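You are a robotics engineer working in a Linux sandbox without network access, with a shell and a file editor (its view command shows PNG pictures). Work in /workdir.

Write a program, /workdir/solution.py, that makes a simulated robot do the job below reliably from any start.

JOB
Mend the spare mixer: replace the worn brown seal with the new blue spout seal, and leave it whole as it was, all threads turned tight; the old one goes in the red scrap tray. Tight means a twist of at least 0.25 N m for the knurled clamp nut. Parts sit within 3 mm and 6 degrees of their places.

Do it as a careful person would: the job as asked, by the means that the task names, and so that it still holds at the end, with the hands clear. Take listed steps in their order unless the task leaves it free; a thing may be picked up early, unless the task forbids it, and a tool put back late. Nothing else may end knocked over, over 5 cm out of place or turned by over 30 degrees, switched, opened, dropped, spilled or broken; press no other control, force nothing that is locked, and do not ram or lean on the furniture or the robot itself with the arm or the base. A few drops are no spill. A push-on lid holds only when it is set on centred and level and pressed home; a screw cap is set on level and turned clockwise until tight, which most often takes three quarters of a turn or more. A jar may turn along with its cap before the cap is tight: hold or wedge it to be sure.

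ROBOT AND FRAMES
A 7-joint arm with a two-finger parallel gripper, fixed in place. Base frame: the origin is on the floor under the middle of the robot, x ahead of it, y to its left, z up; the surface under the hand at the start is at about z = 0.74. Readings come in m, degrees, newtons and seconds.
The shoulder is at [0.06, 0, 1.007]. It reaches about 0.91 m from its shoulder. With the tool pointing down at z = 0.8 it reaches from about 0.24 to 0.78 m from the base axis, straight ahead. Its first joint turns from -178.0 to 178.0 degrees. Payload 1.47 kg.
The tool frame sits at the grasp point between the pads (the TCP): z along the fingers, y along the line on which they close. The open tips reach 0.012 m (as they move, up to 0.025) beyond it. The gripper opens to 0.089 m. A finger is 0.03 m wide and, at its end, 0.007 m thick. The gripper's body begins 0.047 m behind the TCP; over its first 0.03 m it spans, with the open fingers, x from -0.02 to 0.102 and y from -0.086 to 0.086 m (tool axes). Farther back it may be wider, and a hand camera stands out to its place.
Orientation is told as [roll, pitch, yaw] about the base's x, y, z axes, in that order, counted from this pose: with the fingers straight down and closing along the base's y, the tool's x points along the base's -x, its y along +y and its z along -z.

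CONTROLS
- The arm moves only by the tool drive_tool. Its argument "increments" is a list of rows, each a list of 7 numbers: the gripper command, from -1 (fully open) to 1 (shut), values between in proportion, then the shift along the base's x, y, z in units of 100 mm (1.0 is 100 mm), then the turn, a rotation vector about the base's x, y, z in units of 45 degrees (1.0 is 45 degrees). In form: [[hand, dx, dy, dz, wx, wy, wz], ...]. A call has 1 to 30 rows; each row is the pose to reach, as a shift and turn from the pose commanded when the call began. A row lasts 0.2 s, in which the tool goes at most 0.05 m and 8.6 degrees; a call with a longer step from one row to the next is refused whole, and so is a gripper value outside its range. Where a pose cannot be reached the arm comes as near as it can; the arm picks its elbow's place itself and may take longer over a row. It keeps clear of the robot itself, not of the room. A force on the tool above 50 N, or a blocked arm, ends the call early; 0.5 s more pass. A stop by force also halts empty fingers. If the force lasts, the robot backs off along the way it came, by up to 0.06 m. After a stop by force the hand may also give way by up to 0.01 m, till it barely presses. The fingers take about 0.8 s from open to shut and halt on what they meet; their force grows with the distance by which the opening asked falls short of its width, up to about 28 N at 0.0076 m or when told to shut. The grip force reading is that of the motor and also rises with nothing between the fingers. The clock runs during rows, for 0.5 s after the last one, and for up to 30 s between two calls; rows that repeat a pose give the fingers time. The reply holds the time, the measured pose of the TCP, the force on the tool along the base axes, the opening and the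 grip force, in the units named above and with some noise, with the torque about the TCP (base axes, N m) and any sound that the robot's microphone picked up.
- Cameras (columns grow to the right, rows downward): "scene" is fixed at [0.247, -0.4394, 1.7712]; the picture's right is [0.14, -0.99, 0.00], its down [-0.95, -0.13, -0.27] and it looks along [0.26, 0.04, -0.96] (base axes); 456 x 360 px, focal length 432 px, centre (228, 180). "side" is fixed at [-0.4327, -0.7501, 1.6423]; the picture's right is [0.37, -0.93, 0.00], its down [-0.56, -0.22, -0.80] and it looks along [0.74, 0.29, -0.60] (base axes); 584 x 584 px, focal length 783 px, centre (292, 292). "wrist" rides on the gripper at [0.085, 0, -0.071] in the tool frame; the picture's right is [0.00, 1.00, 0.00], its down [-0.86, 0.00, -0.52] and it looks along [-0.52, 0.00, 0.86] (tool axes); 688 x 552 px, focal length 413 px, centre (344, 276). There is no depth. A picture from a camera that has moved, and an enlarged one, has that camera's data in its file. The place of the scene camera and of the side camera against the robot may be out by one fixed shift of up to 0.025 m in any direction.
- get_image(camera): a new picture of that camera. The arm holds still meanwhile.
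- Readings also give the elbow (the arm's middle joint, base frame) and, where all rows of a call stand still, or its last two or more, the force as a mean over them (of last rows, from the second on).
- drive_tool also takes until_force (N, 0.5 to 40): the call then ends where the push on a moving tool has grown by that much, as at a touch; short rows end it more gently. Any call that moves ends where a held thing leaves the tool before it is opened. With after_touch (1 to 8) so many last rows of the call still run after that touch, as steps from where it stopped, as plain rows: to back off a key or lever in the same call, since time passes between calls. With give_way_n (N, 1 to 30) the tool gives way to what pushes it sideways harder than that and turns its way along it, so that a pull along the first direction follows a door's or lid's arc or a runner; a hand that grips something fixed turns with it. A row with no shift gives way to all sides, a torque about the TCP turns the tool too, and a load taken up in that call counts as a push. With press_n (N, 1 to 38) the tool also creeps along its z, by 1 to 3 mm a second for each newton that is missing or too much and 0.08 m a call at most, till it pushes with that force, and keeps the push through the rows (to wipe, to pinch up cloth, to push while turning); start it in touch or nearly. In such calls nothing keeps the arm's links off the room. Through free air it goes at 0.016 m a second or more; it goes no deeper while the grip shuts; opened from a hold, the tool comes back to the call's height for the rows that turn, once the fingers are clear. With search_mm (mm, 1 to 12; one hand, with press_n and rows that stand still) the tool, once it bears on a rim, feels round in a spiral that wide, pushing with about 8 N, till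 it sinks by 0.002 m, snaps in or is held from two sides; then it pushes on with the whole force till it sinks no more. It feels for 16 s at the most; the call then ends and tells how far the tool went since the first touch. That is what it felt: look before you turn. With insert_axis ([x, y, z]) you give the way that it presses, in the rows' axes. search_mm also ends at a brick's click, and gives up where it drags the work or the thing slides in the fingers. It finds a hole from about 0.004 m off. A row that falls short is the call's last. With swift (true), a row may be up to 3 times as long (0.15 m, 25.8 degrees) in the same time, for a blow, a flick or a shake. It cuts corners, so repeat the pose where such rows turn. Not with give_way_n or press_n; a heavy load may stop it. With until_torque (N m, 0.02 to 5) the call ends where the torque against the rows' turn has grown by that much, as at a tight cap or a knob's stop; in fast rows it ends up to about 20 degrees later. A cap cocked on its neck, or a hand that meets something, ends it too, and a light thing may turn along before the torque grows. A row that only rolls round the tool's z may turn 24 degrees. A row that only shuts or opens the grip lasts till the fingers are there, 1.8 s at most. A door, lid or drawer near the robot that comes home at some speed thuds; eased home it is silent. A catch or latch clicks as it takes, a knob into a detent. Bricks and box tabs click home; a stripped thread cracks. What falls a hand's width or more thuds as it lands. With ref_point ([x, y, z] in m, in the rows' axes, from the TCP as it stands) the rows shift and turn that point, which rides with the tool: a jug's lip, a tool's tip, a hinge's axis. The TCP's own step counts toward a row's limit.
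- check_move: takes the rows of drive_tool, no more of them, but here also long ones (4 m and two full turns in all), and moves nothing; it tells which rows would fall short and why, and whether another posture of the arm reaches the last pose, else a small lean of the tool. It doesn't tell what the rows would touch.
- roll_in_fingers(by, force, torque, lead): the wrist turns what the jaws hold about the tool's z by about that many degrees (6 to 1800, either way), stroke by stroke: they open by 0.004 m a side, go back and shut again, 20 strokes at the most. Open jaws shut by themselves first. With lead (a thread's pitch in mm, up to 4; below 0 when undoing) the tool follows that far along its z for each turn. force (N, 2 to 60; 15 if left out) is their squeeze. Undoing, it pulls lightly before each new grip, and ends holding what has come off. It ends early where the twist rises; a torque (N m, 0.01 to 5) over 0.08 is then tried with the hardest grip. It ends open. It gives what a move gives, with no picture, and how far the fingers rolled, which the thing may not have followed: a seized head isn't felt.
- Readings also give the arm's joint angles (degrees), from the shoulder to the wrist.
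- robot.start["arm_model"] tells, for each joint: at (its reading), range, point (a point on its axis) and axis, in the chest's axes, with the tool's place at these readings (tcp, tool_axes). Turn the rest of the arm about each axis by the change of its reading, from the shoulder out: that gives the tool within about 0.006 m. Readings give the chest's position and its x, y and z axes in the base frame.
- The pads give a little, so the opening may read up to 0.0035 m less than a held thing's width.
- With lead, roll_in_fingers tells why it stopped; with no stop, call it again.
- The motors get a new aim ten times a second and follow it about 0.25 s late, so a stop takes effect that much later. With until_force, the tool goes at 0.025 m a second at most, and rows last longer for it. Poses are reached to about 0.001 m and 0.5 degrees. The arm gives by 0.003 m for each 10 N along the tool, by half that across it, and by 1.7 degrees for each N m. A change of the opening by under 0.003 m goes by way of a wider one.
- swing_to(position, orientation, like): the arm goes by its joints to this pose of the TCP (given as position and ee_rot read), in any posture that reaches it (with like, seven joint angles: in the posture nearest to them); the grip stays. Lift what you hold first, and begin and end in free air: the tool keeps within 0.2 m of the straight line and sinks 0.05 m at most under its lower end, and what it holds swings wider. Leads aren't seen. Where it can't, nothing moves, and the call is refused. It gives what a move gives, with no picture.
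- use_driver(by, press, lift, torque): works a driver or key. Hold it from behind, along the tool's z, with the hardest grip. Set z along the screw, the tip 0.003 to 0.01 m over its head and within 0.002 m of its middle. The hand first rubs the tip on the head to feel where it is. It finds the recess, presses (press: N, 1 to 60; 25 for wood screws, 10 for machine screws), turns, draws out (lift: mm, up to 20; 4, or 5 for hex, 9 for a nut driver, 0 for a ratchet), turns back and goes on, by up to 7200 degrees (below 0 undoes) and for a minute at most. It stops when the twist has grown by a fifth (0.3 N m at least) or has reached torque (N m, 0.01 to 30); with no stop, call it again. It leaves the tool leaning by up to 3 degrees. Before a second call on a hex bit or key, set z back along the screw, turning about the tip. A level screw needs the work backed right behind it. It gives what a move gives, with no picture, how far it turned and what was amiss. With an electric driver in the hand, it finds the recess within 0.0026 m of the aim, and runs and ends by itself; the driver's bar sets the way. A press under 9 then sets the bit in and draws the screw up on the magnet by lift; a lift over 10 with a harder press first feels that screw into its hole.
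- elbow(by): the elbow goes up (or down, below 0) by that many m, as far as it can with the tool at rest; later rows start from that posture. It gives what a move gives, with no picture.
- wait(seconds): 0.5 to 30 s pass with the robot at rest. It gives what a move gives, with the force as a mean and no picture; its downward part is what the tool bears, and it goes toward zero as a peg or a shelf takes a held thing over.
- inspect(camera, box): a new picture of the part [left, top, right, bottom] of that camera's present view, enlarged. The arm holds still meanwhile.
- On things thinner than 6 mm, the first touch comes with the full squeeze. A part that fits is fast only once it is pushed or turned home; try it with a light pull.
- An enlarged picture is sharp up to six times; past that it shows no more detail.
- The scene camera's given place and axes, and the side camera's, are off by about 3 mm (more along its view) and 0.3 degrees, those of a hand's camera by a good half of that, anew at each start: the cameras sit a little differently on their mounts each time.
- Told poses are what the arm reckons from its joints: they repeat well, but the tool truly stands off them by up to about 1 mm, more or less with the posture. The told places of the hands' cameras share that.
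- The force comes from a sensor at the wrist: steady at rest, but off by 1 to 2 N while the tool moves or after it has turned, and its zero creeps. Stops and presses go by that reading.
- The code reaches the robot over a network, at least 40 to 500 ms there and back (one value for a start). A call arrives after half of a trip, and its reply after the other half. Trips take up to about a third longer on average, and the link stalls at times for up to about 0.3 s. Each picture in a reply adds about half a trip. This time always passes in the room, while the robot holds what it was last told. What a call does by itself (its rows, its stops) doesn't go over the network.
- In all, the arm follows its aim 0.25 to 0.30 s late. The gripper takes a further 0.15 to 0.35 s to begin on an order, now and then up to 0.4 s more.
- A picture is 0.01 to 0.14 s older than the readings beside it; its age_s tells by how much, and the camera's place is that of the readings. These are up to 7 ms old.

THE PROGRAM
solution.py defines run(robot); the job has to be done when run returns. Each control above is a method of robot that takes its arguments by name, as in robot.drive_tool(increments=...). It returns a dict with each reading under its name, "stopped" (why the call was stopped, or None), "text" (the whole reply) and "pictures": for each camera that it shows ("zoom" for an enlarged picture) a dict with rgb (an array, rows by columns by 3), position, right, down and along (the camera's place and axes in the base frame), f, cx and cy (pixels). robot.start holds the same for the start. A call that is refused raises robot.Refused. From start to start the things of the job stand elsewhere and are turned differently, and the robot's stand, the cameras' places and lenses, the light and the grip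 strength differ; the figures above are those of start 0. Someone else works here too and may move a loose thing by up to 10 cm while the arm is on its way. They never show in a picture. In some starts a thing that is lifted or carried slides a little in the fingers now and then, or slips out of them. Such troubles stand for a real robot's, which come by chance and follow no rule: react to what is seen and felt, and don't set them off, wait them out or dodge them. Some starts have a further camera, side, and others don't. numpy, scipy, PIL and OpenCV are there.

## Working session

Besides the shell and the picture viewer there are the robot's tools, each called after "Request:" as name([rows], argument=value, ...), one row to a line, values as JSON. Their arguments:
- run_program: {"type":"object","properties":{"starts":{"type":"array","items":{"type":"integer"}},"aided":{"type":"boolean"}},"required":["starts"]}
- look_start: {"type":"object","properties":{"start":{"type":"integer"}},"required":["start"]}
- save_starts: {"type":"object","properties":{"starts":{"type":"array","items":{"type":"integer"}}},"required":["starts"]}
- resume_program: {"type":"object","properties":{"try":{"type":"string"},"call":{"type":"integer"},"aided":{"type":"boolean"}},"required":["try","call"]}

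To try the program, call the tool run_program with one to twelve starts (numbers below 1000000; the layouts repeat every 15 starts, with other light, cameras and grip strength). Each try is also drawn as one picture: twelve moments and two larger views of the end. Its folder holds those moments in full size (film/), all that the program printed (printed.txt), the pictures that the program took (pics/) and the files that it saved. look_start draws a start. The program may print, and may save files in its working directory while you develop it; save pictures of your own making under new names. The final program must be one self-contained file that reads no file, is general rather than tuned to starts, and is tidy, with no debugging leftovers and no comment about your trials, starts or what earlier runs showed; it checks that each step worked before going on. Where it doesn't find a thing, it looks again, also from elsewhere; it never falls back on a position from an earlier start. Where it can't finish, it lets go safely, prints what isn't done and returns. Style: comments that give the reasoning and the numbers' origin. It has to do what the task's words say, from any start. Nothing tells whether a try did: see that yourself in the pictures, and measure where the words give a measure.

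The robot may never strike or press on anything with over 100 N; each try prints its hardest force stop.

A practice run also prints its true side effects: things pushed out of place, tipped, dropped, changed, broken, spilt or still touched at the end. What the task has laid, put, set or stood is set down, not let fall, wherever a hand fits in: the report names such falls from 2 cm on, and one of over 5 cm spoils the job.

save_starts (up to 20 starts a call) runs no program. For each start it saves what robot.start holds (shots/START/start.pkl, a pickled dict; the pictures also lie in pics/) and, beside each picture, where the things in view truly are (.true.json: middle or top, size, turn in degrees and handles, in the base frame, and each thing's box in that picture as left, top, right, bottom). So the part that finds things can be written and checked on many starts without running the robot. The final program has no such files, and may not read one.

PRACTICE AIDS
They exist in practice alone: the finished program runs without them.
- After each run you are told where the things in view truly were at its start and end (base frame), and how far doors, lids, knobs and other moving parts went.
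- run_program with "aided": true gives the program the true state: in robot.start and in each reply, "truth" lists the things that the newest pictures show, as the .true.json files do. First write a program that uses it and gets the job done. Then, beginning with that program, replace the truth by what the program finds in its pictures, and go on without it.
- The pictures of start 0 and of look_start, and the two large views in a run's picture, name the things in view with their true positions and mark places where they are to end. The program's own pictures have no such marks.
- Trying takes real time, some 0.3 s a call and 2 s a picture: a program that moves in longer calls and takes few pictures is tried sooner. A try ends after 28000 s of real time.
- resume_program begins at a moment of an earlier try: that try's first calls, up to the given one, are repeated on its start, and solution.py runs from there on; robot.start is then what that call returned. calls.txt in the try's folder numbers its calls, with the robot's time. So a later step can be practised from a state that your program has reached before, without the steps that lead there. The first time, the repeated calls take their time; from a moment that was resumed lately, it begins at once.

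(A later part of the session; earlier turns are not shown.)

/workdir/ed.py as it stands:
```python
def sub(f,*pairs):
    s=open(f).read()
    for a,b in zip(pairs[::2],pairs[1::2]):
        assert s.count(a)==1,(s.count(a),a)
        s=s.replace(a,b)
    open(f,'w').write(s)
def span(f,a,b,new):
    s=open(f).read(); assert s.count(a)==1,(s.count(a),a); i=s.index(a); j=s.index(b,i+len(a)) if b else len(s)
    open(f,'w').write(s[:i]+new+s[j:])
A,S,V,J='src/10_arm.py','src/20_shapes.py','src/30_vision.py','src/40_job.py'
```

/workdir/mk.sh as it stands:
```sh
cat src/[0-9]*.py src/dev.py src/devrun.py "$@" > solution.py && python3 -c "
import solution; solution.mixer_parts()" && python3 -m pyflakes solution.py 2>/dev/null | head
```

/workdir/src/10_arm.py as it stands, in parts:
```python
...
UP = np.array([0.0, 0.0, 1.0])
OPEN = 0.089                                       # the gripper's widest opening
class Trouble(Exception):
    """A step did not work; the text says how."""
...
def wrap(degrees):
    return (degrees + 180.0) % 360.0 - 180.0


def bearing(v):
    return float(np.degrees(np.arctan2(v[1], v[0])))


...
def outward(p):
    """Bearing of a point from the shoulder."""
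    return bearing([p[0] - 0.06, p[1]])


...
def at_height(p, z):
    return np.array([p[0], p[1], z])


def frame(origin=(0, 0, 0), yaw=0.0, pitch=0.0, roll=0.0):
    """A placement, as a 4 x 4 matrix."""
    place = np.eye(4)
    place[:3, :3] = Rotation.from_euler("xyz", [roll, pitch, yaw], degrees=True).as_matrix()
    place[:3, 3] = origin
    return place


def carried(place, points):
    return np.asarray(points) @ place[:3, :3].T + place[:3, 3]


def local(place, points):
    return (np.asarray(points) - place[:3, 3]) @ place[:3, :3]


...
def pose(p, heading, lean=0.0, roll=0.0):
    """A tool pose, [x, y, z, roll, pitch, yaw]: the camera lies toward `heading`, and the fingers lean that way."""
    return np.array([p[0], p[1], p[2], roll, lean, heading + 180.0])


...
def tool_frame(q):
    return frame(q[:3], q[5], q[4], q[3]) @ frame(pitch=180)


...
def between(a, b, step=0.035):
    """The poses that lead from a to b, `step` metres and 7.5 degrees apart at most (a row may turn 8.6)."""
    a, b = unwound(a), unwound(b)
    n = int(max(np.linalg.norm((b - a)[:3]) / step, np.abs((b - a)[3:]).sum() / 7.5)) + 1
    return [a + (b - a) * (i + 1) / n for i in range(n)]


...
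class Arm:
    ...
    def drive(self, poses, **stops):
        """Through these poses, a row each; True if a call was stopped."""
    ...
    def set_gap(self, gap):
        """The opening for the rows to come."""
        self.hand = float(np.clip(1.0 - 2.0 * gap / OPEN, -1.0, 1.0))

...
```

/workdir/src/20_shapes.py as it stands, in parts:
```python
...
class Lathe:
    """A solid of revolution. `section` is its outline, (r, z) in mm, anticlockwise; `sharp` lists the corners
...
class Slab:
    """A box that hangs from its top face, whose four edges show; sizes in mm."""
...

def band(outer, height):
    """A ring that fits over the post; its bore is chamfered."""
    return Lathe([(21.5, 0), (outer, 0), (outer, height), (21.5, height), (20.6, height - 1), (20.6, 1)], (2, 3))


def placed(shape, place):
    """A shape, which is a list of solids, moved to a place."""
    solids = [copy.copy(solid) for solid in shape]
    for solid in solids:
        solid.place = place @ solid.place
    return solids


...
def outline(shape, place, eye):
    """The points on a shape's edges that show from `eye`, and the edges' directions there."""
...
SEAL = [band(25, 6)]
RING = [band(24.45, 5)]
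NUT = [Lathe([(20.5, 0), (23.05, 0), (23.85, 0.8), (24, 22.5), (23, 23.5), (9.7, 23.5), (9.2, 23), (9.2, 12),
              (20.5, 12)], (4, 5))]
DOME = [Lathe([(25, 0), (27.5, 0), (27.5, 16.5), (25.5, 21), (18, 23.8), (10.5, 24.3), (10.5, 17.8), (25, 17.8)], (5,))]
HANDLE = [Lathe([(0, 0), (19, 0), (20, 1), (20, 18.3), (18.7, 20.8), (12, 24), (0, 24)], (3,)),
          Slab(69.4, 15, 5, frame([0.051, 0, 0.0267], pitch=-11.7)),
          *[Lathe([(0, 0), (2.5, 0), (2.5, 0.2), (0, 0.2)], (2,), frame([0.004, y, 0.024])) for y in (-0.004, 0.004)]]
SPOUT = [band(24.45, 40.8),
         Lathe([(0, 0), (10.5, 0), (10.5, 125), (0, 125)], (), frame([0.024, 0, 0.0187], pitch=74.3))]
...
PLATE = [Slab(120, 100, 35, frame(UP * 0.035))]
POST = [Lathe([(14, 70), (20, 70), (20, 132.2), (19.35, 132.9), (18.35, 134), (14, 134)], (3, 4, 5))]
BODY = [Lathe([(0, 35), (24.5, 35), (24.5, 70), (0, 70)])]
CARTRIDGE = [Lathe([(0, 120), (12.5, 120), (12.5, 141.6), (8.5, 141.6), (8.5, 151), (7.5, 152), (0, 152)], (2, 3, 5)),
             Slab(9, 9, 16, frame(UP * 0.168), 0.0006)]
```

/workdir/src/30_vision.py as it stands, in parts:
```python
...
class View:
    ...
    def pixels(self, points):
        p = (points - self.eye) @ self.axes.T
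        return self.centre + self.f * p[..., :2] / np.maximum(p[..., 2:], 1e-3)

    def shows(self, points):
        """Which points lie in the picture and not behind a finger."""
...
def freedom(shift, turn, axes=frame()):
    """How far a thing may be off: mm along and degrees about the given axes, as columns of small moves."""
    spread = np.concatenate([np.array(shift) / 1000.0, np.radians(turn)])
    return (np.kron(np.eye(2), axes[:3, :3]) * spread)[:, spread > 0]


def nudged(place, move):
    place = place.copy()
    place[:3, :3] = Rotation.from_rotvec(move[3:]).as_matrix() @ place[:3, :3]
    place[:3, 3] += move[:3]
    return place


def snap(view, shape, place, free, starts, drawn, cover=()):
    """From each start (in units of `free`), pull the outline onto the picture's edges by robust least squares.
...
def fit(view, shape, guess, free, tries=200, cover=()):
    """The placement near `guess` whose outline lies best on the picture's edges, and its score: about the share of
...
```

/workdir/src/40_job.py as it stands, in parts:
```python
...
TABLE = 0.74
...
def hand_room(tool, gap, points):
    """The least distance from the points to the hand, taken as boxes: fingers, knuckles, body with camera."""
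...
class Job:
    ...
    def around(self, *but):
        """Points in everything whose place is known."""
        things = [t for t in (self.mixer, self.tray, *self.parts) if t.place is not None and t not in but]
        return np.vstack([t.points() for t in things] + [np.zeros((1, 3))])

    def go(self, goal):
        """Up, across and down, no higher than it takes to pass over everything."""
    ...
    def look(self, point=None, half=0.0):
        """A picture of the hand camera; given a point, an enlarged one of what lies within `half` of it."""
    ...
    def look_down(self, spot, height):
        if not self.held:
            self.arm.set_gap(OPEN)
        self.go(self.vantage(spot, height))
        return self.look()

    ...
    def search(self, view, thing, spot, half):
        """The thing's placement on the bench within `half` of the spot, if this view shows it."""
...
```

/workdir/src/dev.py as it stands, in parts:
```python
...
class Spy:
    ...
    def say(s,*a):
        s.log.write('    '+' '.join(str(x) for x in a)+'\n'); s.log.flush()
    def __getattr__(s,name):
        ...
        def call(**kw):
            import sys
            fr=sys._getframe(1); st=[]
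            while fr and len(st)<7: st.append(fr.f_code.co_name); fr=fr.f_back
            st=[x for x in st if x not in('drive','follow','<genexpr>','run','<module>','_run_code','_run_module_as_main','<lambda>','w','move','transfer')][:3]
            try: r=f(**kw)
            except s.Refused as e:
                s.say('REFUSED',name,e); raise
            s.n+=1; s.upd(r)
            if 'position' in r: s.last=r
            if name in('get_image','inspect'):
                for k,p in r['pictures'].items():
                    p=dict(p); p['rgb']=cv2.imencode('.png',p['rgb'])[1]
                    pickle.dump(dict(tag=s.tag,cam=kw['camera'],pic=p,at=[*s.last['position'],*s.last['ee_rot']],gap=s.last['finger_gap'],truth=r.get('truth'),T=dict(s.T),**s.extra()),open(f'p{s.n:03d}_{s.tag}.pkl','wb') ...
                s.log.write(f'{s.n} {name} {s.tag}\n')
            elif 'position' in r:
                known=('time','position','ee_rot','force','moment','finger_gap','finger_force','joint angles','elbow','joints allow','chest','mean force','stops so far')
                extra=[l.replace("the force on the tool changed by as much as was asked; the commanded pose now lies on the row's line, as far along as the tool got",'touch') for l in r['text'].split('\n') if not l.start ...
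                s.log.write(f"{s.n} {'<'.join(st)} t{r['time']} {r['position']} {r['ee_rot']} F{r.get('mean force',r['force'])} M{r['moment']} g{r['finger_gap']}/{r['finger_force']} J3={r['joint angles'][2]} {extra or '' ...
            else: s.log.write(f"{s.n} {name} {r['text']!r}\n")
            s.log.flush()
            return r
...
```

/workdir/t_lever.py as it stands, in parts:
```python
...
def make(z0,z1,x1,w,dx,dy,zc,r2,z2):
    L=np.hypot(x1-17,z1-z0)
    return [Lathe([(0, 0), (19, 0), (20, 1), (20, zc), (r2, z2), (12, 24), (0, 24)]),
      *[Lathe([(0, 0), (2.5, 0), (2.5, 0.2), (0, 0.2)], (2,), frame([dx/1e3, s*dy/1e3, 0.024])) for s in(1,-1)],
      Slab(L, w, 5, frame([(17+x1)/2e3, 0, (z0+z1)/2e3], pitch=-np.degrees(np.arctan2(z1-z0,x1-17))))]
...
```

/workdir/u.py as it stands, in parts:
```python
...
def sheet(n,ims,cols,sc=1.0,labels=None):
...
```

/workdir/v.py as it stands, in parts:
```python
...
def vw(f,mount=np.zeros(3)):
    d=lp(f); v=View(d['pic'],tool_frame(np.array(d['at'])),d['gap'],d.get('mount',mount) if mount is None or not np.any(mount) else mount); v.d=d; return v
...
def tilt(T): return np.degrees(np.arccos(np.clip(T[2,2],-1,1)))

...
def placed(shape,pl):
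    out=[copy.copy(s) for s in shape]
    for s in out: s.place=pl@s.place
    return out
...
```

```bash
cd /workdir && grep -B4 -A1 "PRINT" runs/020_start10/log.txt | cut -c1-220; grep "SEARCH\|=====" runs/020_start10/log.txt | cut -c1-150; grep -l "left the tool" runs/*/log.txt; cat > st.py <<'E'
import re,glob,sys,numpy as np,collections
R=collections.defaultdict(list)
for f in sorted(g for p in sys.argv[1:] for g in glob.glob(f'runs/{p}_start*/log.txt')):
    H=0;ph=''
    for l in open(f):
        m=re.search(r'SURVEY_MIXER.* H ([-\d.]+)',l)
        if m: H=np.radians(float(m[1]))
        if '=====' in l: ph=l.split()[-1]
        m=re.match(r'    (\w+) (\w+).* ERR \[(.*?)\]',l)
        if m:
            e=np.array(m[3].split(),float); c,s=np.cos(H),np.sin(H)
            if abs(e).max()<6: R[m[1],m[2],ph if m[1]=='LOOK_IN_HAND' else ''].append([e[0]*c+e[1]*s,-e[0]*s+e[1]*c,e[2],float(l.split()[-1])])
for k in sorted(R): a=np.array(R[k]); print(*k,len(a),np.round(np.median(a,0),2),np.round(a.std(0),1)[:3],a[:,3].min())
E
python3 st.py 020
```

```text
156 go<reach_for<pick t373.5 [0.4041,0.1232,0.7769] [0.2,0.0,-89.8] F[0.1,-0.03,-0.47] M[0.01,-0.03,0.0] g0.0644/0.1 J3=6.9 
157 feel<reach_for<pick t375.8 [0.4046,0.1236,0.7604] [0.2,0.0,-89.8] F[0.1,0.0,0.4] M[0.01,0.0,-0.01] g0.0648/0.1 J3=6.7 ['stopped in row 7: touch']
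158 reach_for<pick t376.8 [0.404,0.1235,0.7638] [0.2,0.0,-89.8] F[-0.1,-0.2,0.1] M[0.02,-0.02,-0.01] g0.0644/0.1 J3=6.8 
159 grip<close_on<pick t378.6 [0.4046,0.1237,0.7643] [0.0,0.0,-89.8] F[-0.15,-0.14,0.82] M[0.02,0.02,0.0] g0.0396/0.2 J3=6.8 
    PRINT slide ring: it is not in the fingers
160 recover t379.9 [0.4045,0.1237,0.7643] [0.0,0.0,-89.8] F[0.39,-0.31,1.1] M[0.0,0.05,0.0] g0.0396/0.1 J3=6.8 
--
270 reach_for<pick t638.4 [0.4919,0.1724,0.7668] [0.2,-0.2,-89.0] F[-0.1,0.0,-0.1] M[0.01,-0.03,-0.02] g0.056/0.1 J3=130.7 
271 grip<close_on<pick t640.3 [0.492,0.1725,0.7668] [0.2,-0.2,-89.0] F[0.08,0.04,-0.09] M[0.0,0.01,-0.01] g0.04/22.4 J3=130.7 
272 lift<pick t641.9 [0.4919,0.1721,0.7863] [0.2,-0.2,-89.0] F[-0.1,-0.3,-1.2] M[0.04,-0.01,-0.02] g0.04/22.5 J3=127.2 
273 go<put_on t643.9 [0.5241,0.171,0.9086] [0.2,-0.2,-89.1] F[-0.2,-0.4,-0.6] M[0.04,-0.04,-0.03] g0.0308/0.1 J3=113.8 ['stopped in row 7: the held thing left the tool; the commanded pose is now the measured one']
    PRINT handle: it slipped out of the fingers
274 recover t645.1 [0.5236,0.1724,0.908] [0.2,-0.3,-89.0] F[-0.05,-0.08,-0.21] M[0.02,0.0,-0.02] g0.0308/0.1 J3=113.9 
    SEARCH blue seal at [0.5756, 0.425, 0.7547] tilt 0.0 yaw 90.0 ERR [-2.4 -0.0 -1.3] truetilt 0 yaw -114.0 sc 0.74
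    SEARCH scrap tray at [0.6932, 0.0239, 0.7396] tilt 0.0 yaw 99.5 ERR [-2.8 -2.1 -0.4] truetilt 0 yaw -81.0 sc 0.57
    ===== handle park
    ===== dome cover park
    ===== clamp nut park
    ===== slide ring park
    ===== spout park
    ===== brown seal scrap
    SEARCH scrap tray at [0.6957, 0.0267, 0.7409] tilt 0.0 yaw 99.1 ERR [-0.3 0.7 0.9] truetilt 0 yaw -81.0 sc 0.80
    ===== blue seal put_on
    SEARCH blue seal at [0.5772, 0.4262, 0.7563] tilt 0.0 yaw 90.0 ERR [-0.8 1.2 0.3] truetilt 0 yaw -114.0 sc 0.62
    ===== spout put_on
    SEARCH spout at [0.3906, 0.3572, 0.7444] tilt 10.0 yaw -3.7 ERR [-5.2 2.0 -0.7] truetilt 10 yaw 1.0 sc 0.45
    ===== slide ring put_on
    SEARCH slide ring at [0.4041, 0.1238, 0.7404] tilt 0.0 yaw 90.0 ERR [0.1 0.8 0.9] truetilt 0 yaw 1.0 sc 0.66
    SEARCH slide ring at [0.3231, 0.1117, 0.7401] tilt 0.0 yaw 90.0 ERR [-0.9 0.7 0.6] truetilt 0 yaw 2.0 sc 0.63
    SEARCH slide ring at [0.3238, 0.1115, 0.74] tilt 0.0 yaw 90.0 ERR [-0.2 0.5 0.5] truetilt 0 yaw 2.0 sc 0.67
    ===== clamp nut put_on
    SEARCH clamp nut at [0.5327, 0.0159, 0.7407] tilt 0.0 yaw 90.0 ERR [-0.3 0.9 1.4] truetilt 0 yaw 101.0 sc 0.76
    ===== dome cover put_on
    SEARCH dome cover at [0.5039, 0.2855, 0.7398] tilt 0.0 yaw 90.0 ERR [-0.1 0.5 -0.2] truetilt 0 yaw 0.0 sc 0.69
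    ===== handle put_on
    SEARCH handle at [0.4922, 0.1719, 0.74] tilt 0.0 yaw 1.0 ERR [-0.2 0.9 0.0] truetilt 0 yaw 1.0 sc 0.62
    SEARCH handle at [0.4679, 0.1643, 0.7403] tilt 0.0 yaw 31.2 ERR [-0.0 0.1 0.3] truetilt 0 yaw 31.0 sc 0.57
    SEARCH handle at [0.4682, 0.1646, 0.7402] tilt 0.0 yaw 31.2 ERR [0.3 0.3 0.2] truetilt 0 yaw 31.0 sc 0.53
runs/014_start5/log.txt
runs/020_start1/log.txt
runs/020_start10/log.txt
runs/020_start8/log.txt
CHECK_SEAT blue  7 [0.78 0.4  0.3  0.56] [0.3 0.4 0.3] 0.51
CHECK_SEAT clamp  6 [1.06 0.33 1.35 0.72] [0.3 0.5 0.9] 0.69
CHECK_SEAT dome  6 [-0.    0.37 -0.4   0.69] [0.2 0.5 1. ] 0.63
CHECK_SEAT handle  6 [0.71 0.53 0.5  0.62] [0.3 0.3 0.9] 0.59
CHECK_SEAT slide  6 [0.75 0.4  1.55 0.64] [0.4 0.5 0.2] 0.63
CHECK_SEAT spout  6 [ 0.25  0.34 -2.7   0.62] [0.3 0.5 0.3] 0.53
LOOK_IN_HAND blue put_on 9 [ 0.21 -0.    0.6   0.79] [0.5 0.4 0.4] 0.73
LOOK_IN_HAND brown scrap 7 [0.35 0.   0.5  0.78] [0.5 0.6 0.3] 0.73
LOOK_IN_HAND clamp park 8 [1.17 0.35 1.3  0.76] [0.4 0.4 0.4] 0.74
LOOK_IN_HAND clamp put_on 6 [1.27 0.39 1.3  0.74] [0.3 0.6 0.8] 0.71
LOOK_IN_HAND dome park 8 [-0.28 -0.14  0.55  0.69] [0.4 0.5 0.4] 0.65
LOOK_IN_HAND dome put_on 24 [-0.25  0.38  0.4   0.71] [0.3 0.5 0.5] 0.64
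LOOK_IN_HAND handle park 8 [0.55 0.5  0.1  0.7 ] [0.3 0.5 0.6] 0.68
LOOK_IN_HAND handle put_on 7 [0.78 0.5  0.5  0.65] [0.3 0.3 0.8] 0.62
LOOK_IN_HAND slide park 8 [0.28 0.25 0.6  0.76] [0.4 0.7 0.4] 0.71
LOOK_IN_HAND slide put_on 10 [0.17 0.22 0.85 0.66] [0.4 0.4 0.3] 0.64
LOOK_IN_HAND spout park 7 [0.85 0.35 1.3  0.57] [0.2 0.6 0.3] 0.55
LOOK_IN_HAND spout put_on 21 [ 1.06 -0.78  1.    0.57] [0.3 0.8 0.4] 0.51
SEARCH blue  14 [ 0.28 -0.14 -0.6   0.65] [0.9 1.1 0.5] 0.6
SEARCH clamp  6 [0.11 0.25 0.8  0.68] [0.4 0.5 0.4] 0.62
SEARCH dome  6 [ 0.09  0.23 -0.35  0.62] [0.5 0.4 0.2] 0.57
SEARCH handle  8 [0.2  0.1  0.15 0.56] [0.5 0.4 0.2] 0.53
SEARCH scrap  15 [-0.28  0.99  0.    0.68] [1.3 1.3 0.5] 0.47
SEARCH slide  9 [ 0.2  -0.1   0.8   0.66] [0.7 0.5 0.1] 0.63
SEARCH spout  9 [ 0.57 -0.28 -0.7   0.55] [0.7 1.8 0.5] 0.45
```

```bash
cd /workdir && cat > t_bias.py <<'E'
from v import *
import sys
NEW=sorted(d for d in glob.glob('runs/0*') if int(d[5:8])>=19)
NM={'handle':('mixer handle',[0.033,0,0.017]),'dome':('dome cover',[0,0,0.012]),'clamp':('knurled clamp nut',[0,0,0.0117]),'slide':('slide ring',[0,0,0.0025]),'spout':('swivel spout',[0.070,0,0.0315]),'brown':('worn brown seal',[0,0,0.003]),'blue':('blue spout seal',[0,0,0.003])}
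def data(k,per=2):
    tag='sightpost' if k=='post' else 'sightstem' if k=='stem' else 'lookinhand-'+k
    vs=[vw(f) for D in NEW for f in sorted(glob.glob(f'{D}/p*_{tag}.pkl'))[:per]]
    return [v for v in vs if v.d['T']]
def fits(k,shape,vs):
    out=[]
    for v in vs:
        if k=='post': out.append(fit(v,shape,v.d['mixer'],freedom([1.5,1.5,1],[0,0,0]),cover=placed(CARTRIDGE,v.d['mixer'])))
        elif k=='stem': out.append(fit(v,shape,v.d['mixer'],freedom([0.7,0.7,0],[0,0,3])))
        else: out.append(fit(v,shape,v.tool@v.d['in_hand'],freedom([3,1,5],[2,8,2*(k in('handle','spout'))],v.tool),150))
    return out
def bias(k,shape,vs,F=None,full=False):
    F=F or fits(k,shape,vs); R=[]
    for v,(T,s) in zip(vs,F):
        ax=frame(yaw=bearing(v.tool[:,0]))[:3,:3]
        if k in('post','stem'):
            c=np.mean([v.d['T'][n]['centre'] for n in('mixer cartridge',)],0); e=T[:3,3]-at_height(c,0.74); tt=0
        else: n,c=NM[k]; e=carried(T,c)-v.d['T'][n]['centre']; tt=v.d['T'][n]['tilt']
        t=np.degrees(T[:3,2]@ax)[:2]
        R.append([*(e@ax*1000),*(t if tt<1 else [np.nan]*2),tilt(T)-tt if tt>1 else np.nan,s])
    R=np.array(R)
    if full: print(np.round(R,1))
    print(k,len(R),'mean',np.round(np.nanmean(R,0),2),'sd',np.round(np.nanstd(R,0),2)); return F
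if __name__=='__main__':
    import warnings; warnings.simplefilter('ignore')
    ims=[]
    for k,s in dict(post=POST,stem=CARTRIDGE[1:],dome=DOME,clamp=NUT,slide=RING,spout=SPOUT,handle=HANDLE,blue=SEAL).items():
        if len(sys.argv)>1 and k not in sys.argv[1]: continue
        vs=data(k); F=bias(k,s,vs); v=vs[2]; T=F[2][0]
        im=np.clip(v.rgb*1.2,0,255).astype(np.uint8); p,_=outline(s,T,v.eye)
        for q in v.pixels(p[v.shows(p)]): cv2.circle(im,tuple(np.rint(q*16).astype(int).tolist()),20,(255,0,255),-1,cv2.LINE_AA,4)
        ims.append(cv2.resize(im,(480,480),interpolation=cv2.INTER_AREA))
    sheet('bias.png',ims,4)
E
time python3 t_bias.py
```

```text
post 8 mean [1.32 0.25 1.94 0.   0.    nan 0.72] sd [0.49 0.43 0.29 0.   0.    nan 0.02]
stem 6 mean [-0.01  0.46  0.    0.    0.     nan  0.46] sd [0.46 0.47 0.   0.   0.    nan 0.04]
dome 16 mean [-0.19  0.13  0.3   1.39  0.02   nan  0.72] sd [0.54 0.5  0.74 0.23 0.23  nan 0.03]
clamp 16 mean [ 1.24  0.23  1.14 -0.09 -0.     nan  0.75] sd [0.38 0.47 0.58 0.15 0.21  nan 0.02]
slide 16 mean [ 0.37  0.21  0.79 -0.11  0.08 -0.04  0.72] sd [0.58 0.49 0.35 0.06 0.27 0.09 0.05]
spout 16 mean [ 0.96  0.23  1.09   nan   nan -0.18  0.57] sd [0.37 0.63 0.36  nan  nan 0.21 0.02]
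handle 16 mean [ 0.71  0.31  0.16 -1.23 -0.14  0.24  0.68] sd [0.4  0.44 0.75 0.35 0.33 0.   0.03]
blue 11 mean [ 0.02  0.59  0.85  0.05  0.06 -0.86  0.74] sd [1.42 1.43 0.58 0.21 0.04 0.62 0.16]
real	0m16.817s
user	0m15.754s
sys	0m0.774s
```

View /workdir/pics/bias.png

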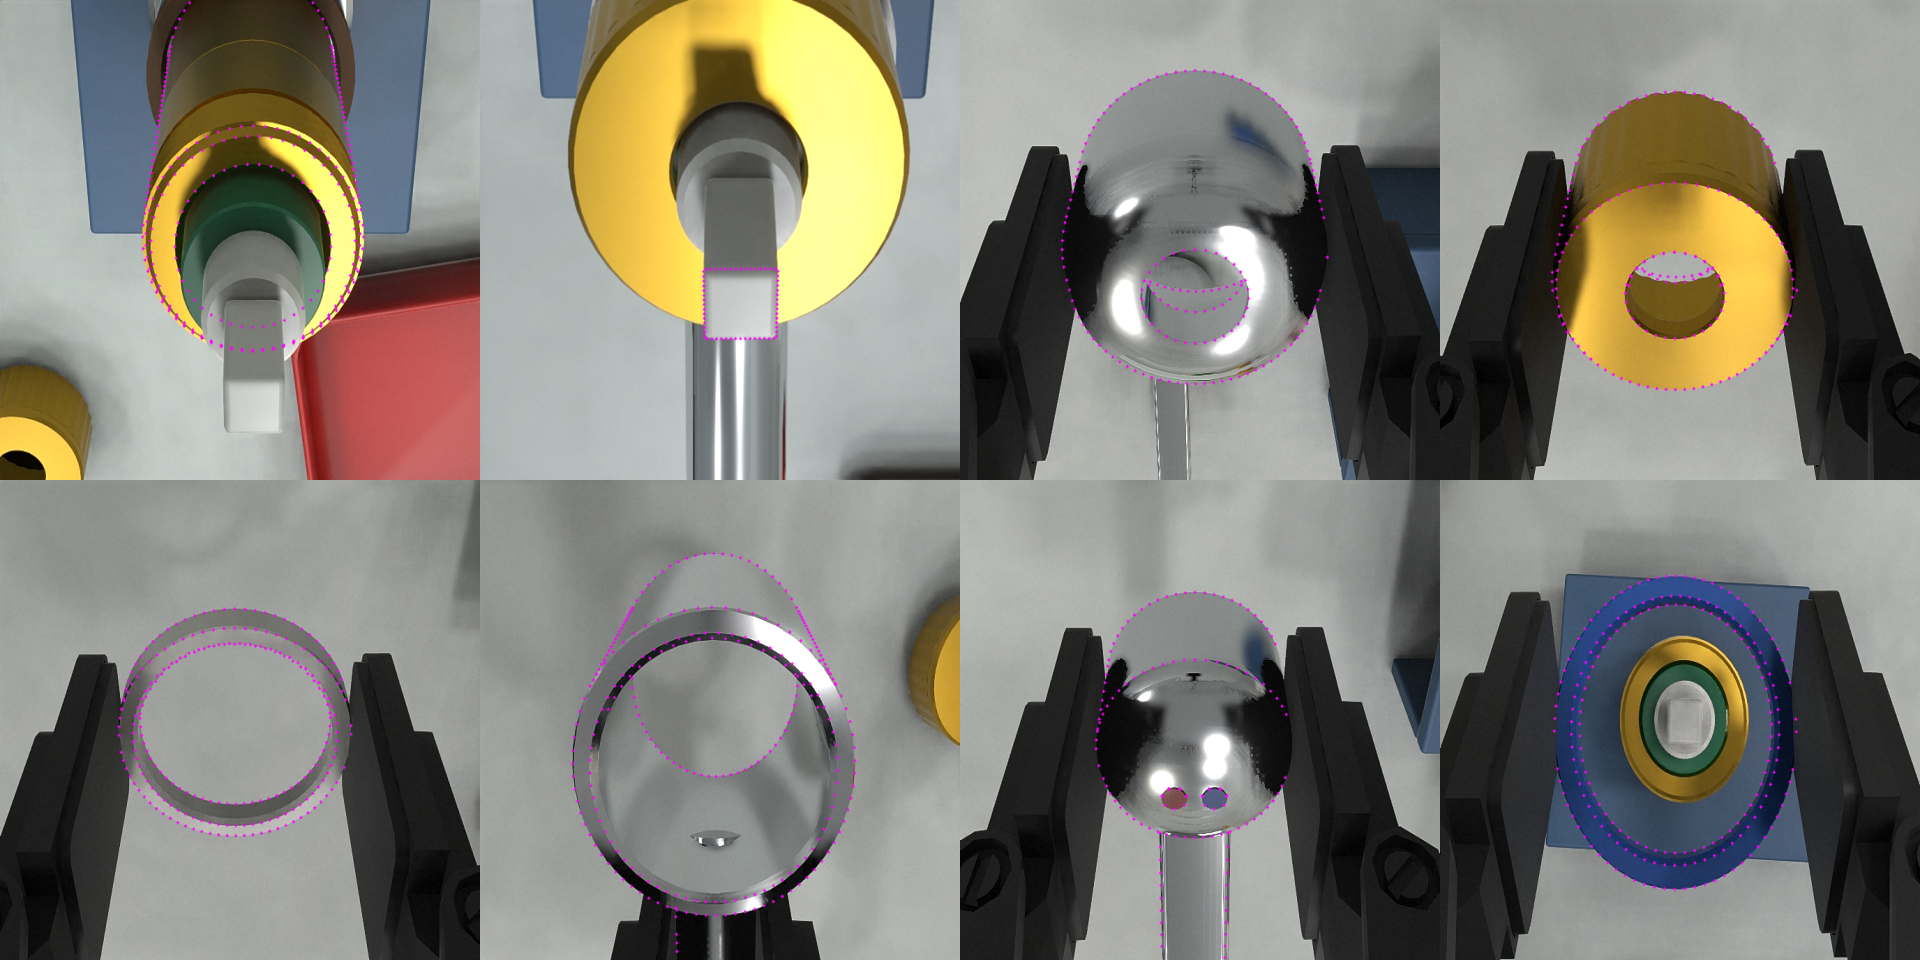

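```bash
cd /workdir && cat > t_cal.py <<'E'
from t_bias import *
import warnings; warnings.simplefilter('ignore')
def cal(k,make,p,steps,rounds=4):
    """tune with the mean pose error held at zero"""
    vs=data(k); p=np.array(p,float)
    fr=lambda v:freedom([1.5,1.5,1],[0,0,0]) if k=='post' else freedom([2,1,3],[2,5,1*(k in('handle','spout'))],v.tool)
    F=[f[0] for f in fits(k,make(*p),vs)]
    def ev(p,upd=False):
        sh=make(*p); R=[]
        for i,v in enumerate(vs):
            free=fr(v); m,s=snap(v,sh,F[i],free,np.zeros((1,free.shape[1])),0,placed(CARTRIDGE,F[i]) if k=='post' else ()); T=nudged(F[i],free@m[0])
            if upd: F[i]=T
            ax=frame(yaw=bearing(v.tool[:,0]))[:3,:3]
            if k=='post': e=T[:3,3]-at_height(v.d['T']['mixer cartridge']['centre'],0.74); t=0
            else:
                n,c=NM[k]; e=carried(T,c)-v.d['T'][n]['centre']; tt=v.d['T'][n]['tilt']; t=np.degrees(T[:3,2]@ax)[0] if tt<1 else np.nan
                if k=='spout': t=tilt(T)-tt if tt>5 else np.nan
            R.append([(e@ax*1000)@[0.6,0,0.8]-0.2,t,s[0]])
        R=np.array(R); b=np.nanmean(R[np.abs(R[:,0])<4],0)
        return b[2]-0.015*b[0]**2-0.03*b[1]**2
    print(k,'start',ev(p,True))
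    radial=np.array([s<0 for s in steps]); steps=np.abs(steps)
    for r in range(rounds):
        for d in [p*radial*0.003]+[np.eye(len(p))[i]*st for i,st in enumerate(steps) if st]:
            c=[p+d*j*0.7**r for j in(-2,-1,0,1,2)]
            p=c[int(np.argmax([ev(q) for q in c]))]; s=ev(p,True)
    print(np.round(p,2).tolist(),round(s,3)); bias(k,make(*p),vs)
w=sys.argv[1]
ring=lambda R,ri,cr,cz,h:[Lathe([(ri+cr,0),(R,0),(R,h),(ri+cr,h),(ri,h-cz),(ri,cz)],(2,3))]
if 'post' in w: cal('post',lambda ri,R,r2,z2,rt,zt:[Lathe([(ri,70),(R,70),(R,z2-0.7),(r2,z2),(rt,zt),(ri,zt)],(3,4,5))],[14.18,20.25,19.6,132.9,18.6,134],[-0.1,-0.1,-0.1,0.2,-0.1,0])
if 'slide' in w: cal('slide',ring,[24.55,20.7,0.9,1,5],[-0.06,-0.06,0.15,0.15,0.1])
if 'spout' in w: cal('spout',lambda *a:ring(*a)+SPOUT[1:],[24.7,20.8,0.9,1,41.2],[-0.06,-0.06,0.15,0.15,-0.2])
if 'clamp' in w: cal('clamp',lambda rb,R,ct,h,rh,ch,d:[Lathe([(20.5,0),(rb-0.8,0),(rb,0.8),(R,h-ct),(R-ct,h),(rh+ch,h),(rh,h-ch),(rh,h-d),(20.5,h-d)],(4,5))],[24.1,24.25,1,23.75,9.3,0.5,11.5],[-0.08,-0.08,0.15,-0.15,-0.1,0.15,1])
if 'dome' in w: cal('dome',lambda R,z1,r2,z2,r3,z3,rh,zh,d:[Lathe([(25,0),(R,0),(R,z1),(r2,z2),(r3,z3),(rh,zh),(rh,zh-d),(25,zh-d)],(5,))],[27.5,16.5,25.5,21,18,23.8,10.5,24.3,6.5],[-0.08,0.6,-0.2,0.25,-0.5,0.2,-0.15,0.2,1])
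if 'handle' in w: cal('handle',lambda R,z1,r2,z2,r3,h,w,lz,dx,dz:[Lathe([(0,0),(R-1,0),(R,1),(R,z1),(r2,z2),(r3,h),(0,h)],(3,)),Slab(69.4,w,5,frame([0.051,0,lz/1000],pitch=-11.7)),*[Lathe([(0,0),(2.5,0),(2.5,0.2),(0,0.2)],(2,),frame([dx/1000,y,dz/1000])) for y in(-0.004,0.004)]],[20,18.3,18.7,20.8,12,24,15,26.7,4,24],[-0.08,0.25,-0.2,0.3,-0.6,0.2,0.3,0,0.15,0.2])
E
(python3 t_cal.py post,slide,dome & python3 t_cal.py spout,clamp,handle; wait)
```

```text
post start 0.7455392733614151
[14.15, 20.22, 19.6, 132.9, 18.6, 134.0] 0.748
post 8 mean [0.28 0.24 0.32 0.   0.    nan 0.75] sd [0.48 0.42 0.26 0.   0.    nan 0.02]
slide start 0.6968339745299494
[24.52, 20.7, 0.9, 0.92, 5.12] 0.713
slide 16 mean [ 0.03  0.21  0.34 -0.06  0.05 -0.11  0.72] sd [0.58 0.49 0.36 0.05 0.25 0.09 0.05]
dome start 0.5966144856039292
[27.38, 16.92, 25.34, 21.51, 15.43, 22.79, 10.53, 24.47, 6.5] 0.708
dome 16 mean [-0.11  0.13  0.12  0.95  0.03   nan  0.75] sd [0.54 0.49 0.74 0.16 0.22  nan 0.04]
spout start 0.5592313314819923
[24.5, 20.71, 1.05, 0.96, 41.03] 0.649
spout 16 mean [ 0.75  0.22  0.17   nan   nan -0.02  0.65] sd [0.39 0.44 0.29  nan  nan 0.27 0.02]
clamp start 0.7090197111183963
[24.2, 24.31, 1.0, 23.56, 9.38, 0.5, 15.39] 0.758
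clamp 16 mean [ 0.12  0.23  0.09 -0.13 -0.01   nan  0.79] sd [0.38 0.47 0.58 0.15 0.21  nan 0.02]
handle start 0.5983060776232833
[20.02, 18.8, 18.44, 20.8, 8.94, 22.99, 15.7, 26.7, 4.2, 24.0] 0.691
handle 16 mean [ 0.67  0.12  0.61 -0.22  0.03 -0.85  0.71] sd [0.42 0.36 0.78 0.36 0.26 0.   0.03]
```

```bash
cd /workdir && python3 - <<'E'
from ed import *
span(S,'def band','def placed','''def band(outer, height):
    """A ring that fits over the post; its bore is chamfered."""
    return Lathe([(21.65, 0), (outer, 0), (outer, height), (21.65, height), (20.7, height - 1), (20.7, 1)], (2, 3))


''')
span(S,'SEAL = ','TRAY = ','''SEAL = [band(25.1, 6)]
RING = [band(24.5, 5.1)]
NUT = [Lathe([(20.5, 0), (23.4, 0), (24.2, 0.8), (24.3, 22.55), (23.3, 23.55), (9.9, 23.55), (9.4, 23.05), (9.4, 12),
              (20.5, 12)], (4, 5))]
DOME = [Lathe([(25, 0), (27.4, 0), (27.4, 16.9), (25.35, 21.5), (15.4, 22.8), (10.5, 24.5), (10.5, 18), (25, 18)], (5,))]
HANDLE = [Lathe([(0, 0), (19, 0), (20, 1), (20, 18.8), (18.45, 20.8), (9, 23), (0, 23)], (3,)),
          Slab(69.4, 15.7, 5, frame([0.051, 0, 0.0267], pitch=-11.7)),
          *[Lathe([(0, 0), (2.5, 0), (2.5, 0.2), (0, 0.2)], (2,), frame([0.0042, y, 0.024])) for y in (-0.004, 0.004)]]
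SPOUT = [band(24.5, 41),
         Lathe([(0, 0), (10.5, 0), (10.5, 125), (0, 125)], (), frame([0.024, 0, 0.0187], pitch=74.3))]
''')
sub(S,'[(14, 70), (20, 70), (20, 132.2), (19.35, 132.9), (18.35, 134), (14, 134)]','[(14.15, 70), (20.2, 70), (20.2, 132.2), (19.6, 132.9), (18.6, 134), (14.15, 134)]')
sub('src/dev.py',"J3={r['joint angles'][2]}","E={r['elbow'][2]:.2f}")
E
cat > src/fumble.py <<'E'
def devsetup(robot):
    rng=np.random.default_rng(int(abs(robot.start['joint angles'][0])*10))
    NM={'handle':'mixer handle','dome cover':'dome cover','clamp nut':'knurled clamp nut','slide ring':'slide ring','spout':'swivel spout','brown seal':'worn brown seal'}
    U={'handle':(-0.12,-0.15),'dome cover':(0.27,-0.15),'clamp nut':(0.16,-0.14),'slide ring':(-0.03,-0.06),'spout':(0.04,-0.15),'brown seal':(0.24,-0.0)}
    def fumble(s,part):
        arm=s.arm; spot=carried(s.mixer.place,[*U[part.name],0.2]); o=outward(spot)
        if part is s.old: spot=carried(s.tray.place,[-0.057,0,0.1]) if rng.random()<.5 else s.new.place[:3,3]+[0.03,0.03,0.1]; s.go(pose(spot,outward(spot),45))
        elif part is s.ring: s.go(pose(spot,s.heading))
        elif part.round: s.go(pose(spot,o)); arm.drive(between(arm.aim,pose(spot,o,rng.uniform(85,135))))
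        else:
            sg=1 if wrap(s.heading-o)>0 else -1
            if rng.random()<0.4: sg=-sg
            s.go(pose(spot+UP*0.04,o+90*sg)); arm.drive(between(arm.aim,pose(spot,o+90*sg,0,sg*rng.uniform(75,135))))
        arm.set_gap(OPEN); arm.drive([arm.aim]*5); s.held=None; part.place=None
        arm.drive(between(arm.aim,pose(at_height(spot,0.99),o)))
        k=part.name.split()[0]
        robot.tag='far-'+k; s.look_down(at_height(spot,TABLE),0.40)
        t=robot.T[NM[part.name]]; c=np.array(t['centre']); robot.say('FELL',k,np.round(local(s.mixer.place,c),3),t['tilt'],t['yaw'])
        if 0.7<c[2]<0.8:
            robot.tag='near-'+k; s.look_down(at_height(c,TABLE),0.23)
            robot.tag='nearz-'+k; s.look(c,0.11 if k=='spout' else 0.065 if k=='handle' else 0.042)
            try:
                q=pose(c+UP*0.08,outward(c)+90)
                while hand_room(tool_frame(q),OPEN,s.around())<0.02: q[2]+=0.01
                s.go(q); robot.tag='obl-'+k; s.look()
            except Trouble as e: robot.say(e)
    Job.park=Job.scrap=fumble
    def stop(s,p): raise SystemExit
    tr=Job.transfer
    def transfer(s,part,put):
        if part is s.new: raise Trouble('end')
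        tr(s,part,put)
    Job.transfer=transfer
E
sh mk.sh src/fumble.py
```

```text
(no output)
```

Request:
run_program(starts=[0,2,3,5,7,9], aided=true)

```text
start 0: the program ran to its end; ended at 408 s after 191 calls; force stops 0; side effects: none; picture: runs/021_start0/film.png
truly, at the start (base frame, m): blue spout seal middle [0.691, -0.237, 0.759], turned -161.0 degrees; swivel spout middle [0.474, -0.474, 0.847], turned -45.0 degrees; slide ring middle [0.523, -0.425, 0.86], turned -45.0 degrees; knurled clamp nut middle [0.523, -0.424, 0.874], turned -45.0 degrees; dome cover middle [0.523, -0.424, 0.88], turned -45.0 degrees; mixer handle middle [0.5, -0.448, 0.911], turned -45.0 degrees; worn brown seal middle [0.523, -0.424, 0.813], turned -45.0 degrees; mixer scrap top [0.403, -0.679, 0.744], turned -135.0 degrees
truly, at the end (base frame, m): blue spout seal middle [0.691, -0.237, 0.759], turned -161.0 degrees; swivel spout middle [0.473, -0.474, 0.846], turned -45.0 degrees; slide ring middle [0.523, -0.425, 0.86], turned -45.0 degrees; mixer cartridge middle [0.523, -0.424, 0.876], turned -45.0 degrees; knurled clamp nut middle [0.139, -0.099, 0.07], turned -153.0 degrees; dome cover middle [0.18, -0.361, 0.752], turned -162.0 degrees; mixer handle middle [0.653, -0.357, 0.752], turned -142.0 degrees; worn brown seal middle [0.523, -0.424, 0.813], turned -45.0 degrees; mixer scrap top [0.403, -0.679, 0.744], turned -135.0 degrees; mixer parts board middle [0.763, -0.299, 0.762], turned -161.0 degrees; red scrap tray middle [0.403, -0.679, 0.751], turned -135.0 degrees
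clamp nut: a pose was out of reach
clamp nut: the clamp nut was not found
clamp nut: the clamp nut was not found
clamp nut: the clamp nut was not found
clamp nut: the clamp nut was not found
not done: the clamp nut could not be moved

start 2: the program ran to its end; ended at 102 s after 42 calls; force stops 0; side effects: none; picture: runs/021_start2/film.png
truly, at the start (base frame, m): blue spout seal middle [0.636, 0.338, 0.759], turned -121.0 degrees; swivel spout middle [0.67, 0.05, 0.847], turned 0.0 degrees; slide ring middle [0.67, 0.12, 0.86], turned 0.0 degrees; knurled clamp nut middle [0.67, 0.12, 0.874], turned 0.0 degrees; dome cover middle [0.67, 0.12, 0.88], turned 0.0 degrees; mixer handle middle [0.67, 0.087, 0.911], turned 0.0 degrees; worn brown seal middle [0.67, 0.12, 0.813], turned 0.0 degrees; mixer scrap top [0.765, -0.145, 0.744], turned -90.0 degrees
truly, at the end (base frame, m): blue spout seal middle [0.636, 0.338, 0.759], turned -121.0 degrees; swivel spout middle [0.67, 0.05, 0.847], turned 0.0 degrees; slide ring middle [0.67, 0.12, 0.86], turned 0.0 degrees; mixer cartridge middle [0.67, 0.12, 0.876], turned 0.0 degrees; dome cover middle [0.67, 0.12, 0.88], turned 0.0 degrees; mixer handle middle [0.419, 0.131, 0.755], turned -146.0 degrees; worn brown seal middle [0.67, 0.12, 0.813], turned 0.0 degrees; mixer scrap top [0.765, -0.145, 0.744], turned -90.0 degrees; mixer parts board middle [0.731, 0.337, 0.762], turned -121.0 degrees
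handle: a pose was out of reach
handle: a pose was out of reach
handle: a pose was out of reach
handle: a pose was out of reach
handle: a pose was out of reach
not done: the handle could not be moved

start 3: the program ran to its end; ended at 77 s after 28 calls; force stops 0; side effects: none; picture: runs/021_start3/film.png
truly, at the start (base frame, m): blue spout seal middle [0.345, 0.595, 0.759], turned -11.0 degrees; swivel spout middle [0.509, 0.438, 0.847], turned 45.0 degrees; slide ring middle [0.46, 0.488, 0.86], turned 45.0 degrees; knurled clamp nut middle [0.46, 0.488, 0.874], turned 45.0 degrees; dome cover middle [0.46, 0.488, 0.88], turned 45.0 degrees; mixer handle middle [0.483, 0.465, 0.911], turned 45.0 degrees; worn brown seal middle [0.46, 0.488, 0.813], turned 45.0 degrees; mixer scrap top [0.714, 0.368, 0.744], turned -45.0 degrees
truly, at the end (base frame, m): blue spout seal middle [0.345, 0.595, 0.759], turned -11.0 degrees; swivel spout middle [0.509, 0.438, 0.847], turned 45.0 degrees; slide ring middle [0.46, 0.488, 0.86], turned 45.0 degrees; mixer cartridge middle [0.46, 0.488, 0.876], turned 45.0 degrees; knurled clamp nut middle [0.46, 0.488, 0.874], turned 45.0 degrees; dome cover middle [0.46, 0.488, 0.88], turned 45.0 degrees; mixer handle middle [0.325, 0.444, 0.755], turned 120.0 degrees; worn brown seal middle [0.46, 0.488, 0.813], turned 45.0 degrees; mixer scrap top [0.714, 0.368, 0.744], turned -45.0 degrees; mixer parts board middle [0.315, 0.685, 0.762], turned -11.0 degrees; red scrap tray middle [0.714, 0.368, 0.751], turned -45.0 degrees
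dome cover: a pose was out of reach
not done: a pose was out of reach

start 5: the program crashed; ended at 138 s after 46 calls; force stops 0; side effects: none; picture: runs/021_start5/film.png
truly, at the start (base frame, m): blue spout seal middle [0.641, -0.25, 0.759], turned -163.0 degrees; swivel spout middle [0.509, -0.509, 0.847], turned -45.0 degrees; slide ring middle [0.558, -0.46, 0.86], turned -45.0 degrees; knurled clamp nut middle [0.559, -0.46, 0.874], turned -45.0 degrees; dome cover middle [0.559, -0.46, 0.88], turned -45.0 degrees; mixer handle middle [0.535, -0.483, 0.911], turned -45.0 degrees; worn brown seal middle [0.558, -0.46, 0.813], turned -45.0 degrees; mixer scrap top [0.455, -0.605, 0.744], turned 169.0 degrees
truly, at the end (base frame, m): blue spout seal middle [0.641, -0.25, 0.759], turned -163.0 degrees; swivel spout middle [0.509, -0.509, 0.847], turned -45.0 degrees; slide ring middle [0.558, -0.46, 0.86], turned -45.0 degrees; mixer cartridge middle [0.558, -0.46, 0.876], turned -45.0 degrees; knurled clamp nut middle [0.559, -0.46, 0.874], turned -45.0 degrees; dome cover middle [0.243, -0.496, 0.752], turned -167.0 degrees; mixer handle middle [0.527, -0.266, 0.757], turned -63.0 degrees; worn brown seal middle [0.559, -0.46, 0.813], turned -45.0 degrees; mixer scrap top [0.455, -0.605, 0.744], turned 169.0 degrees; red scrap tray middle [0.455, -0.605, 0.751], turned 169.0 degrees; mixer parts board middle [0.71, -0.314, 0.762], turned -163.0 degrees; mixer leaflet middle [0.898, -0.636, 0.873], turned -134.0 degrees; filter housing middle [0.254, -0.771, 0.805], turned -135.0 degrees
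Traceback (most recent call last):
  File "solution.py", line 1077, in run
    try: _run(robot)
         ~~~~^^^^^^^
  File "solution.py", line 999, in run
    Job(robot).run()
    ~~~~~~~~~~~~~~^^
  File "solution.py", line 987, in run
    self.transfer(part, self.park)
    ~~~~~~~~~~~~~^^^^^^^^^^^^^^^^^
  File "solution.py", line 1111, in transfer
    tr(s,part,put)
    ~~^^^^^^^^^^^^
  File "solution.py", line 1062, in w
    try: r=m(s,*a,**k)
           ~^^^^^^^^^^
  File "solution.py", line 964, in transfer
    self.pick(part)
    ~~~~~~~~~^^^^^^
  File "solution.py", line 819, in pick
    self.unscrew()
    ~~~~~~~~~~~~^^
  File "solution.py", line 883, in unscrew
    self.stroke(270)
    ~~~~~~~~~~~^^^^^
  File "solution.py", line 871, in stroke
    arm.spin(outward(arm.aim) + 180 - by / 2 - arm.aim[5], 23)
    ~~~~~~~~^^^^^^^^^^^^^^^^^^^^^^^^^^^^^^^^^^^^^^^^^^^^^^^^^^
  File "solution.py", line 174, in spin
    return self.drive([self.aim + np.array([0, 0, rise, 0, 0, by]) * (i + 1) / n for i in range(n)], **stops)
           ~~~~~~~~~~^^^^^^^^^^^^^^^^^^^^^^^^^^^^^^^^^^^^^^^^^^^^^^^^^^^^^^^^^^^^^^^^^^^^^^^^^^^^^^^^^^^^^^^^
  File "solution.py", line 141, in drive
    self.note(self.robot.drive_tool(increments=self.rows(batch), **stops))
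              ~~~~~~~~~~~~~~~~~~~~~^^^^^^^^^^^^^^^^^^^^^^^^^^^^^^^^^^^^^^
  File "solution.py", line 1019, in call
    try: r=f(**kw)
           ~^^^^^^
Refused: row 1 steps farther than a row can; nothing moved

start 7: the program ran to its end; ended at 145 s after 72 calls; force stops 0; side effects: none; picture: runs/021_start7/film.png
truly, at the start (base frame, m): blue spout seal middle [0.218, 0.591, 0.759], turned -13.0 degrees; swivel spout middle [0.439, 0.509, 0.847], turned 45.0 degrees; slide ring middle [0.389, 0.558, 0.86], turned 45.0 degrees; dome cover middle [0.389, 0.559, 0.88], turned 45.0 degrees; mixer handle middle [0.412, 0.535, 0.911], turned 45.0 degrees; worn brown seal middle [0.389, 0.559, 0.813], turned 45.0 degrees; mixer scrap top [0.518, 0.463, 0.744], turned 74.0 degrees
truly, at the end (base frame, m): blue spout seal middle [0.218, 0.591, 0.759], turned -13.0 degrees; swivel spout middle [0.439, 0.509, 0.847], turned 45.0 degrees; slide ring middle [0.389, 0.558, 0.86], turned 45.0 degrees; mixer cartridge middle [0.389, 0.559, 0.876], turned 45.0 degrees; dome cover middle [0.389, 0.559, 0.88], turned 45.0 degrees; mixer handle middle [0.323, 0.32, 0.755], turned -74.0 degrees; worn brown seal middle [0.389, 0.559, 0.813], turned 45.0 degrees; mixer scrap top [0.518, 0.463, 0.744], turned 74.0 degrees; red scrap tray middle [0.518, 0.463, 0.751], turned 74.0 degrees; mixer leaflet middle [0.567, 0.838, 0.873], turned -27.0 degrees; mixer parts board middle [0.189, 0.681, 0.762], turned -13.0 degrees; filter housing middle [0.764, 0.318, 0.805], turned -45.0 degrees; filter housing middle [0.827, 0.382, 0.805], turned -45.0 degrees; filter housing middle [0.7, 0.255, 0.805], turned -45.0 degrees
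handle: a pose was out of reach
handle: it lies out of reach
handle: it lies out of reach
handle: it lies out of reach
handle: it lies out of reach
not done: the handle could not be moved

start 9: the program ran to its end; ended at 93 s after 42 calls; force stops 0; side effects: none; picture: runs/021_start9/film.png
truly, at the start (base frame, m): blue spout seal middle [0.805, -0.108, 0.759], turned -145.0 degrees; swivel spout middle [0.58, -0.297, 0.847], turned -45.0 degrees; slide ring middle [0.629, -0.248, 0.86], turned -45.0 degrees; knurled clamp nut middle [0.629, -0.247, 0.874], turned -45.0 degrees; dome cover middle [0.629, -0.247, 0.88], turned -45.0 degrees; mixer handle middle [0.606, -0.271, 0.911], turned -45.0 degrees; worn brown seal middle [0.629, -0.248, 0.813], turned -45.0 degrees; mixer scrap top [0.552, -0.387, 0.744], turned 64.0 degrees
truly, at the end (base frame, m): blue spout seal middle [0.805, -0.108, 0.759], turned -145.0 degrees; swivel spout middle [0.58, -0.297, 0.847], turned -45.0 degrees; slide ring middle [0.629, -0.248, 0.86], turned -45.0 degrees; mixer cartridge middle [0.629, -0.247, 0.876], turned -45.0 degrees; dome cover middle [0.629, -0.247, 0.88], turned -45.0 degrees; mixer handle middle [0.473, -0.049, 0.752], turned -18.0 degrees; worn brown seal middle [0.629, -0.248, 0.813], turned -45.0 degrees; mixer scrap top [0.552, -0.387, 0.744], turned 64.0 degrees; mixer parts board middle [0.891, -0.148, 0.762], turned -145.0 degrees; red scrap tray middle [0.552, -0.387, 0.751], turned 64.0 degrees
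handle: a pose was out of reach
handle: a pose was out of reach
handle: a pose was out of reach
handle: a pose was out of reach
handle: a pose was out of reach
not done: the handle could not be moved
```

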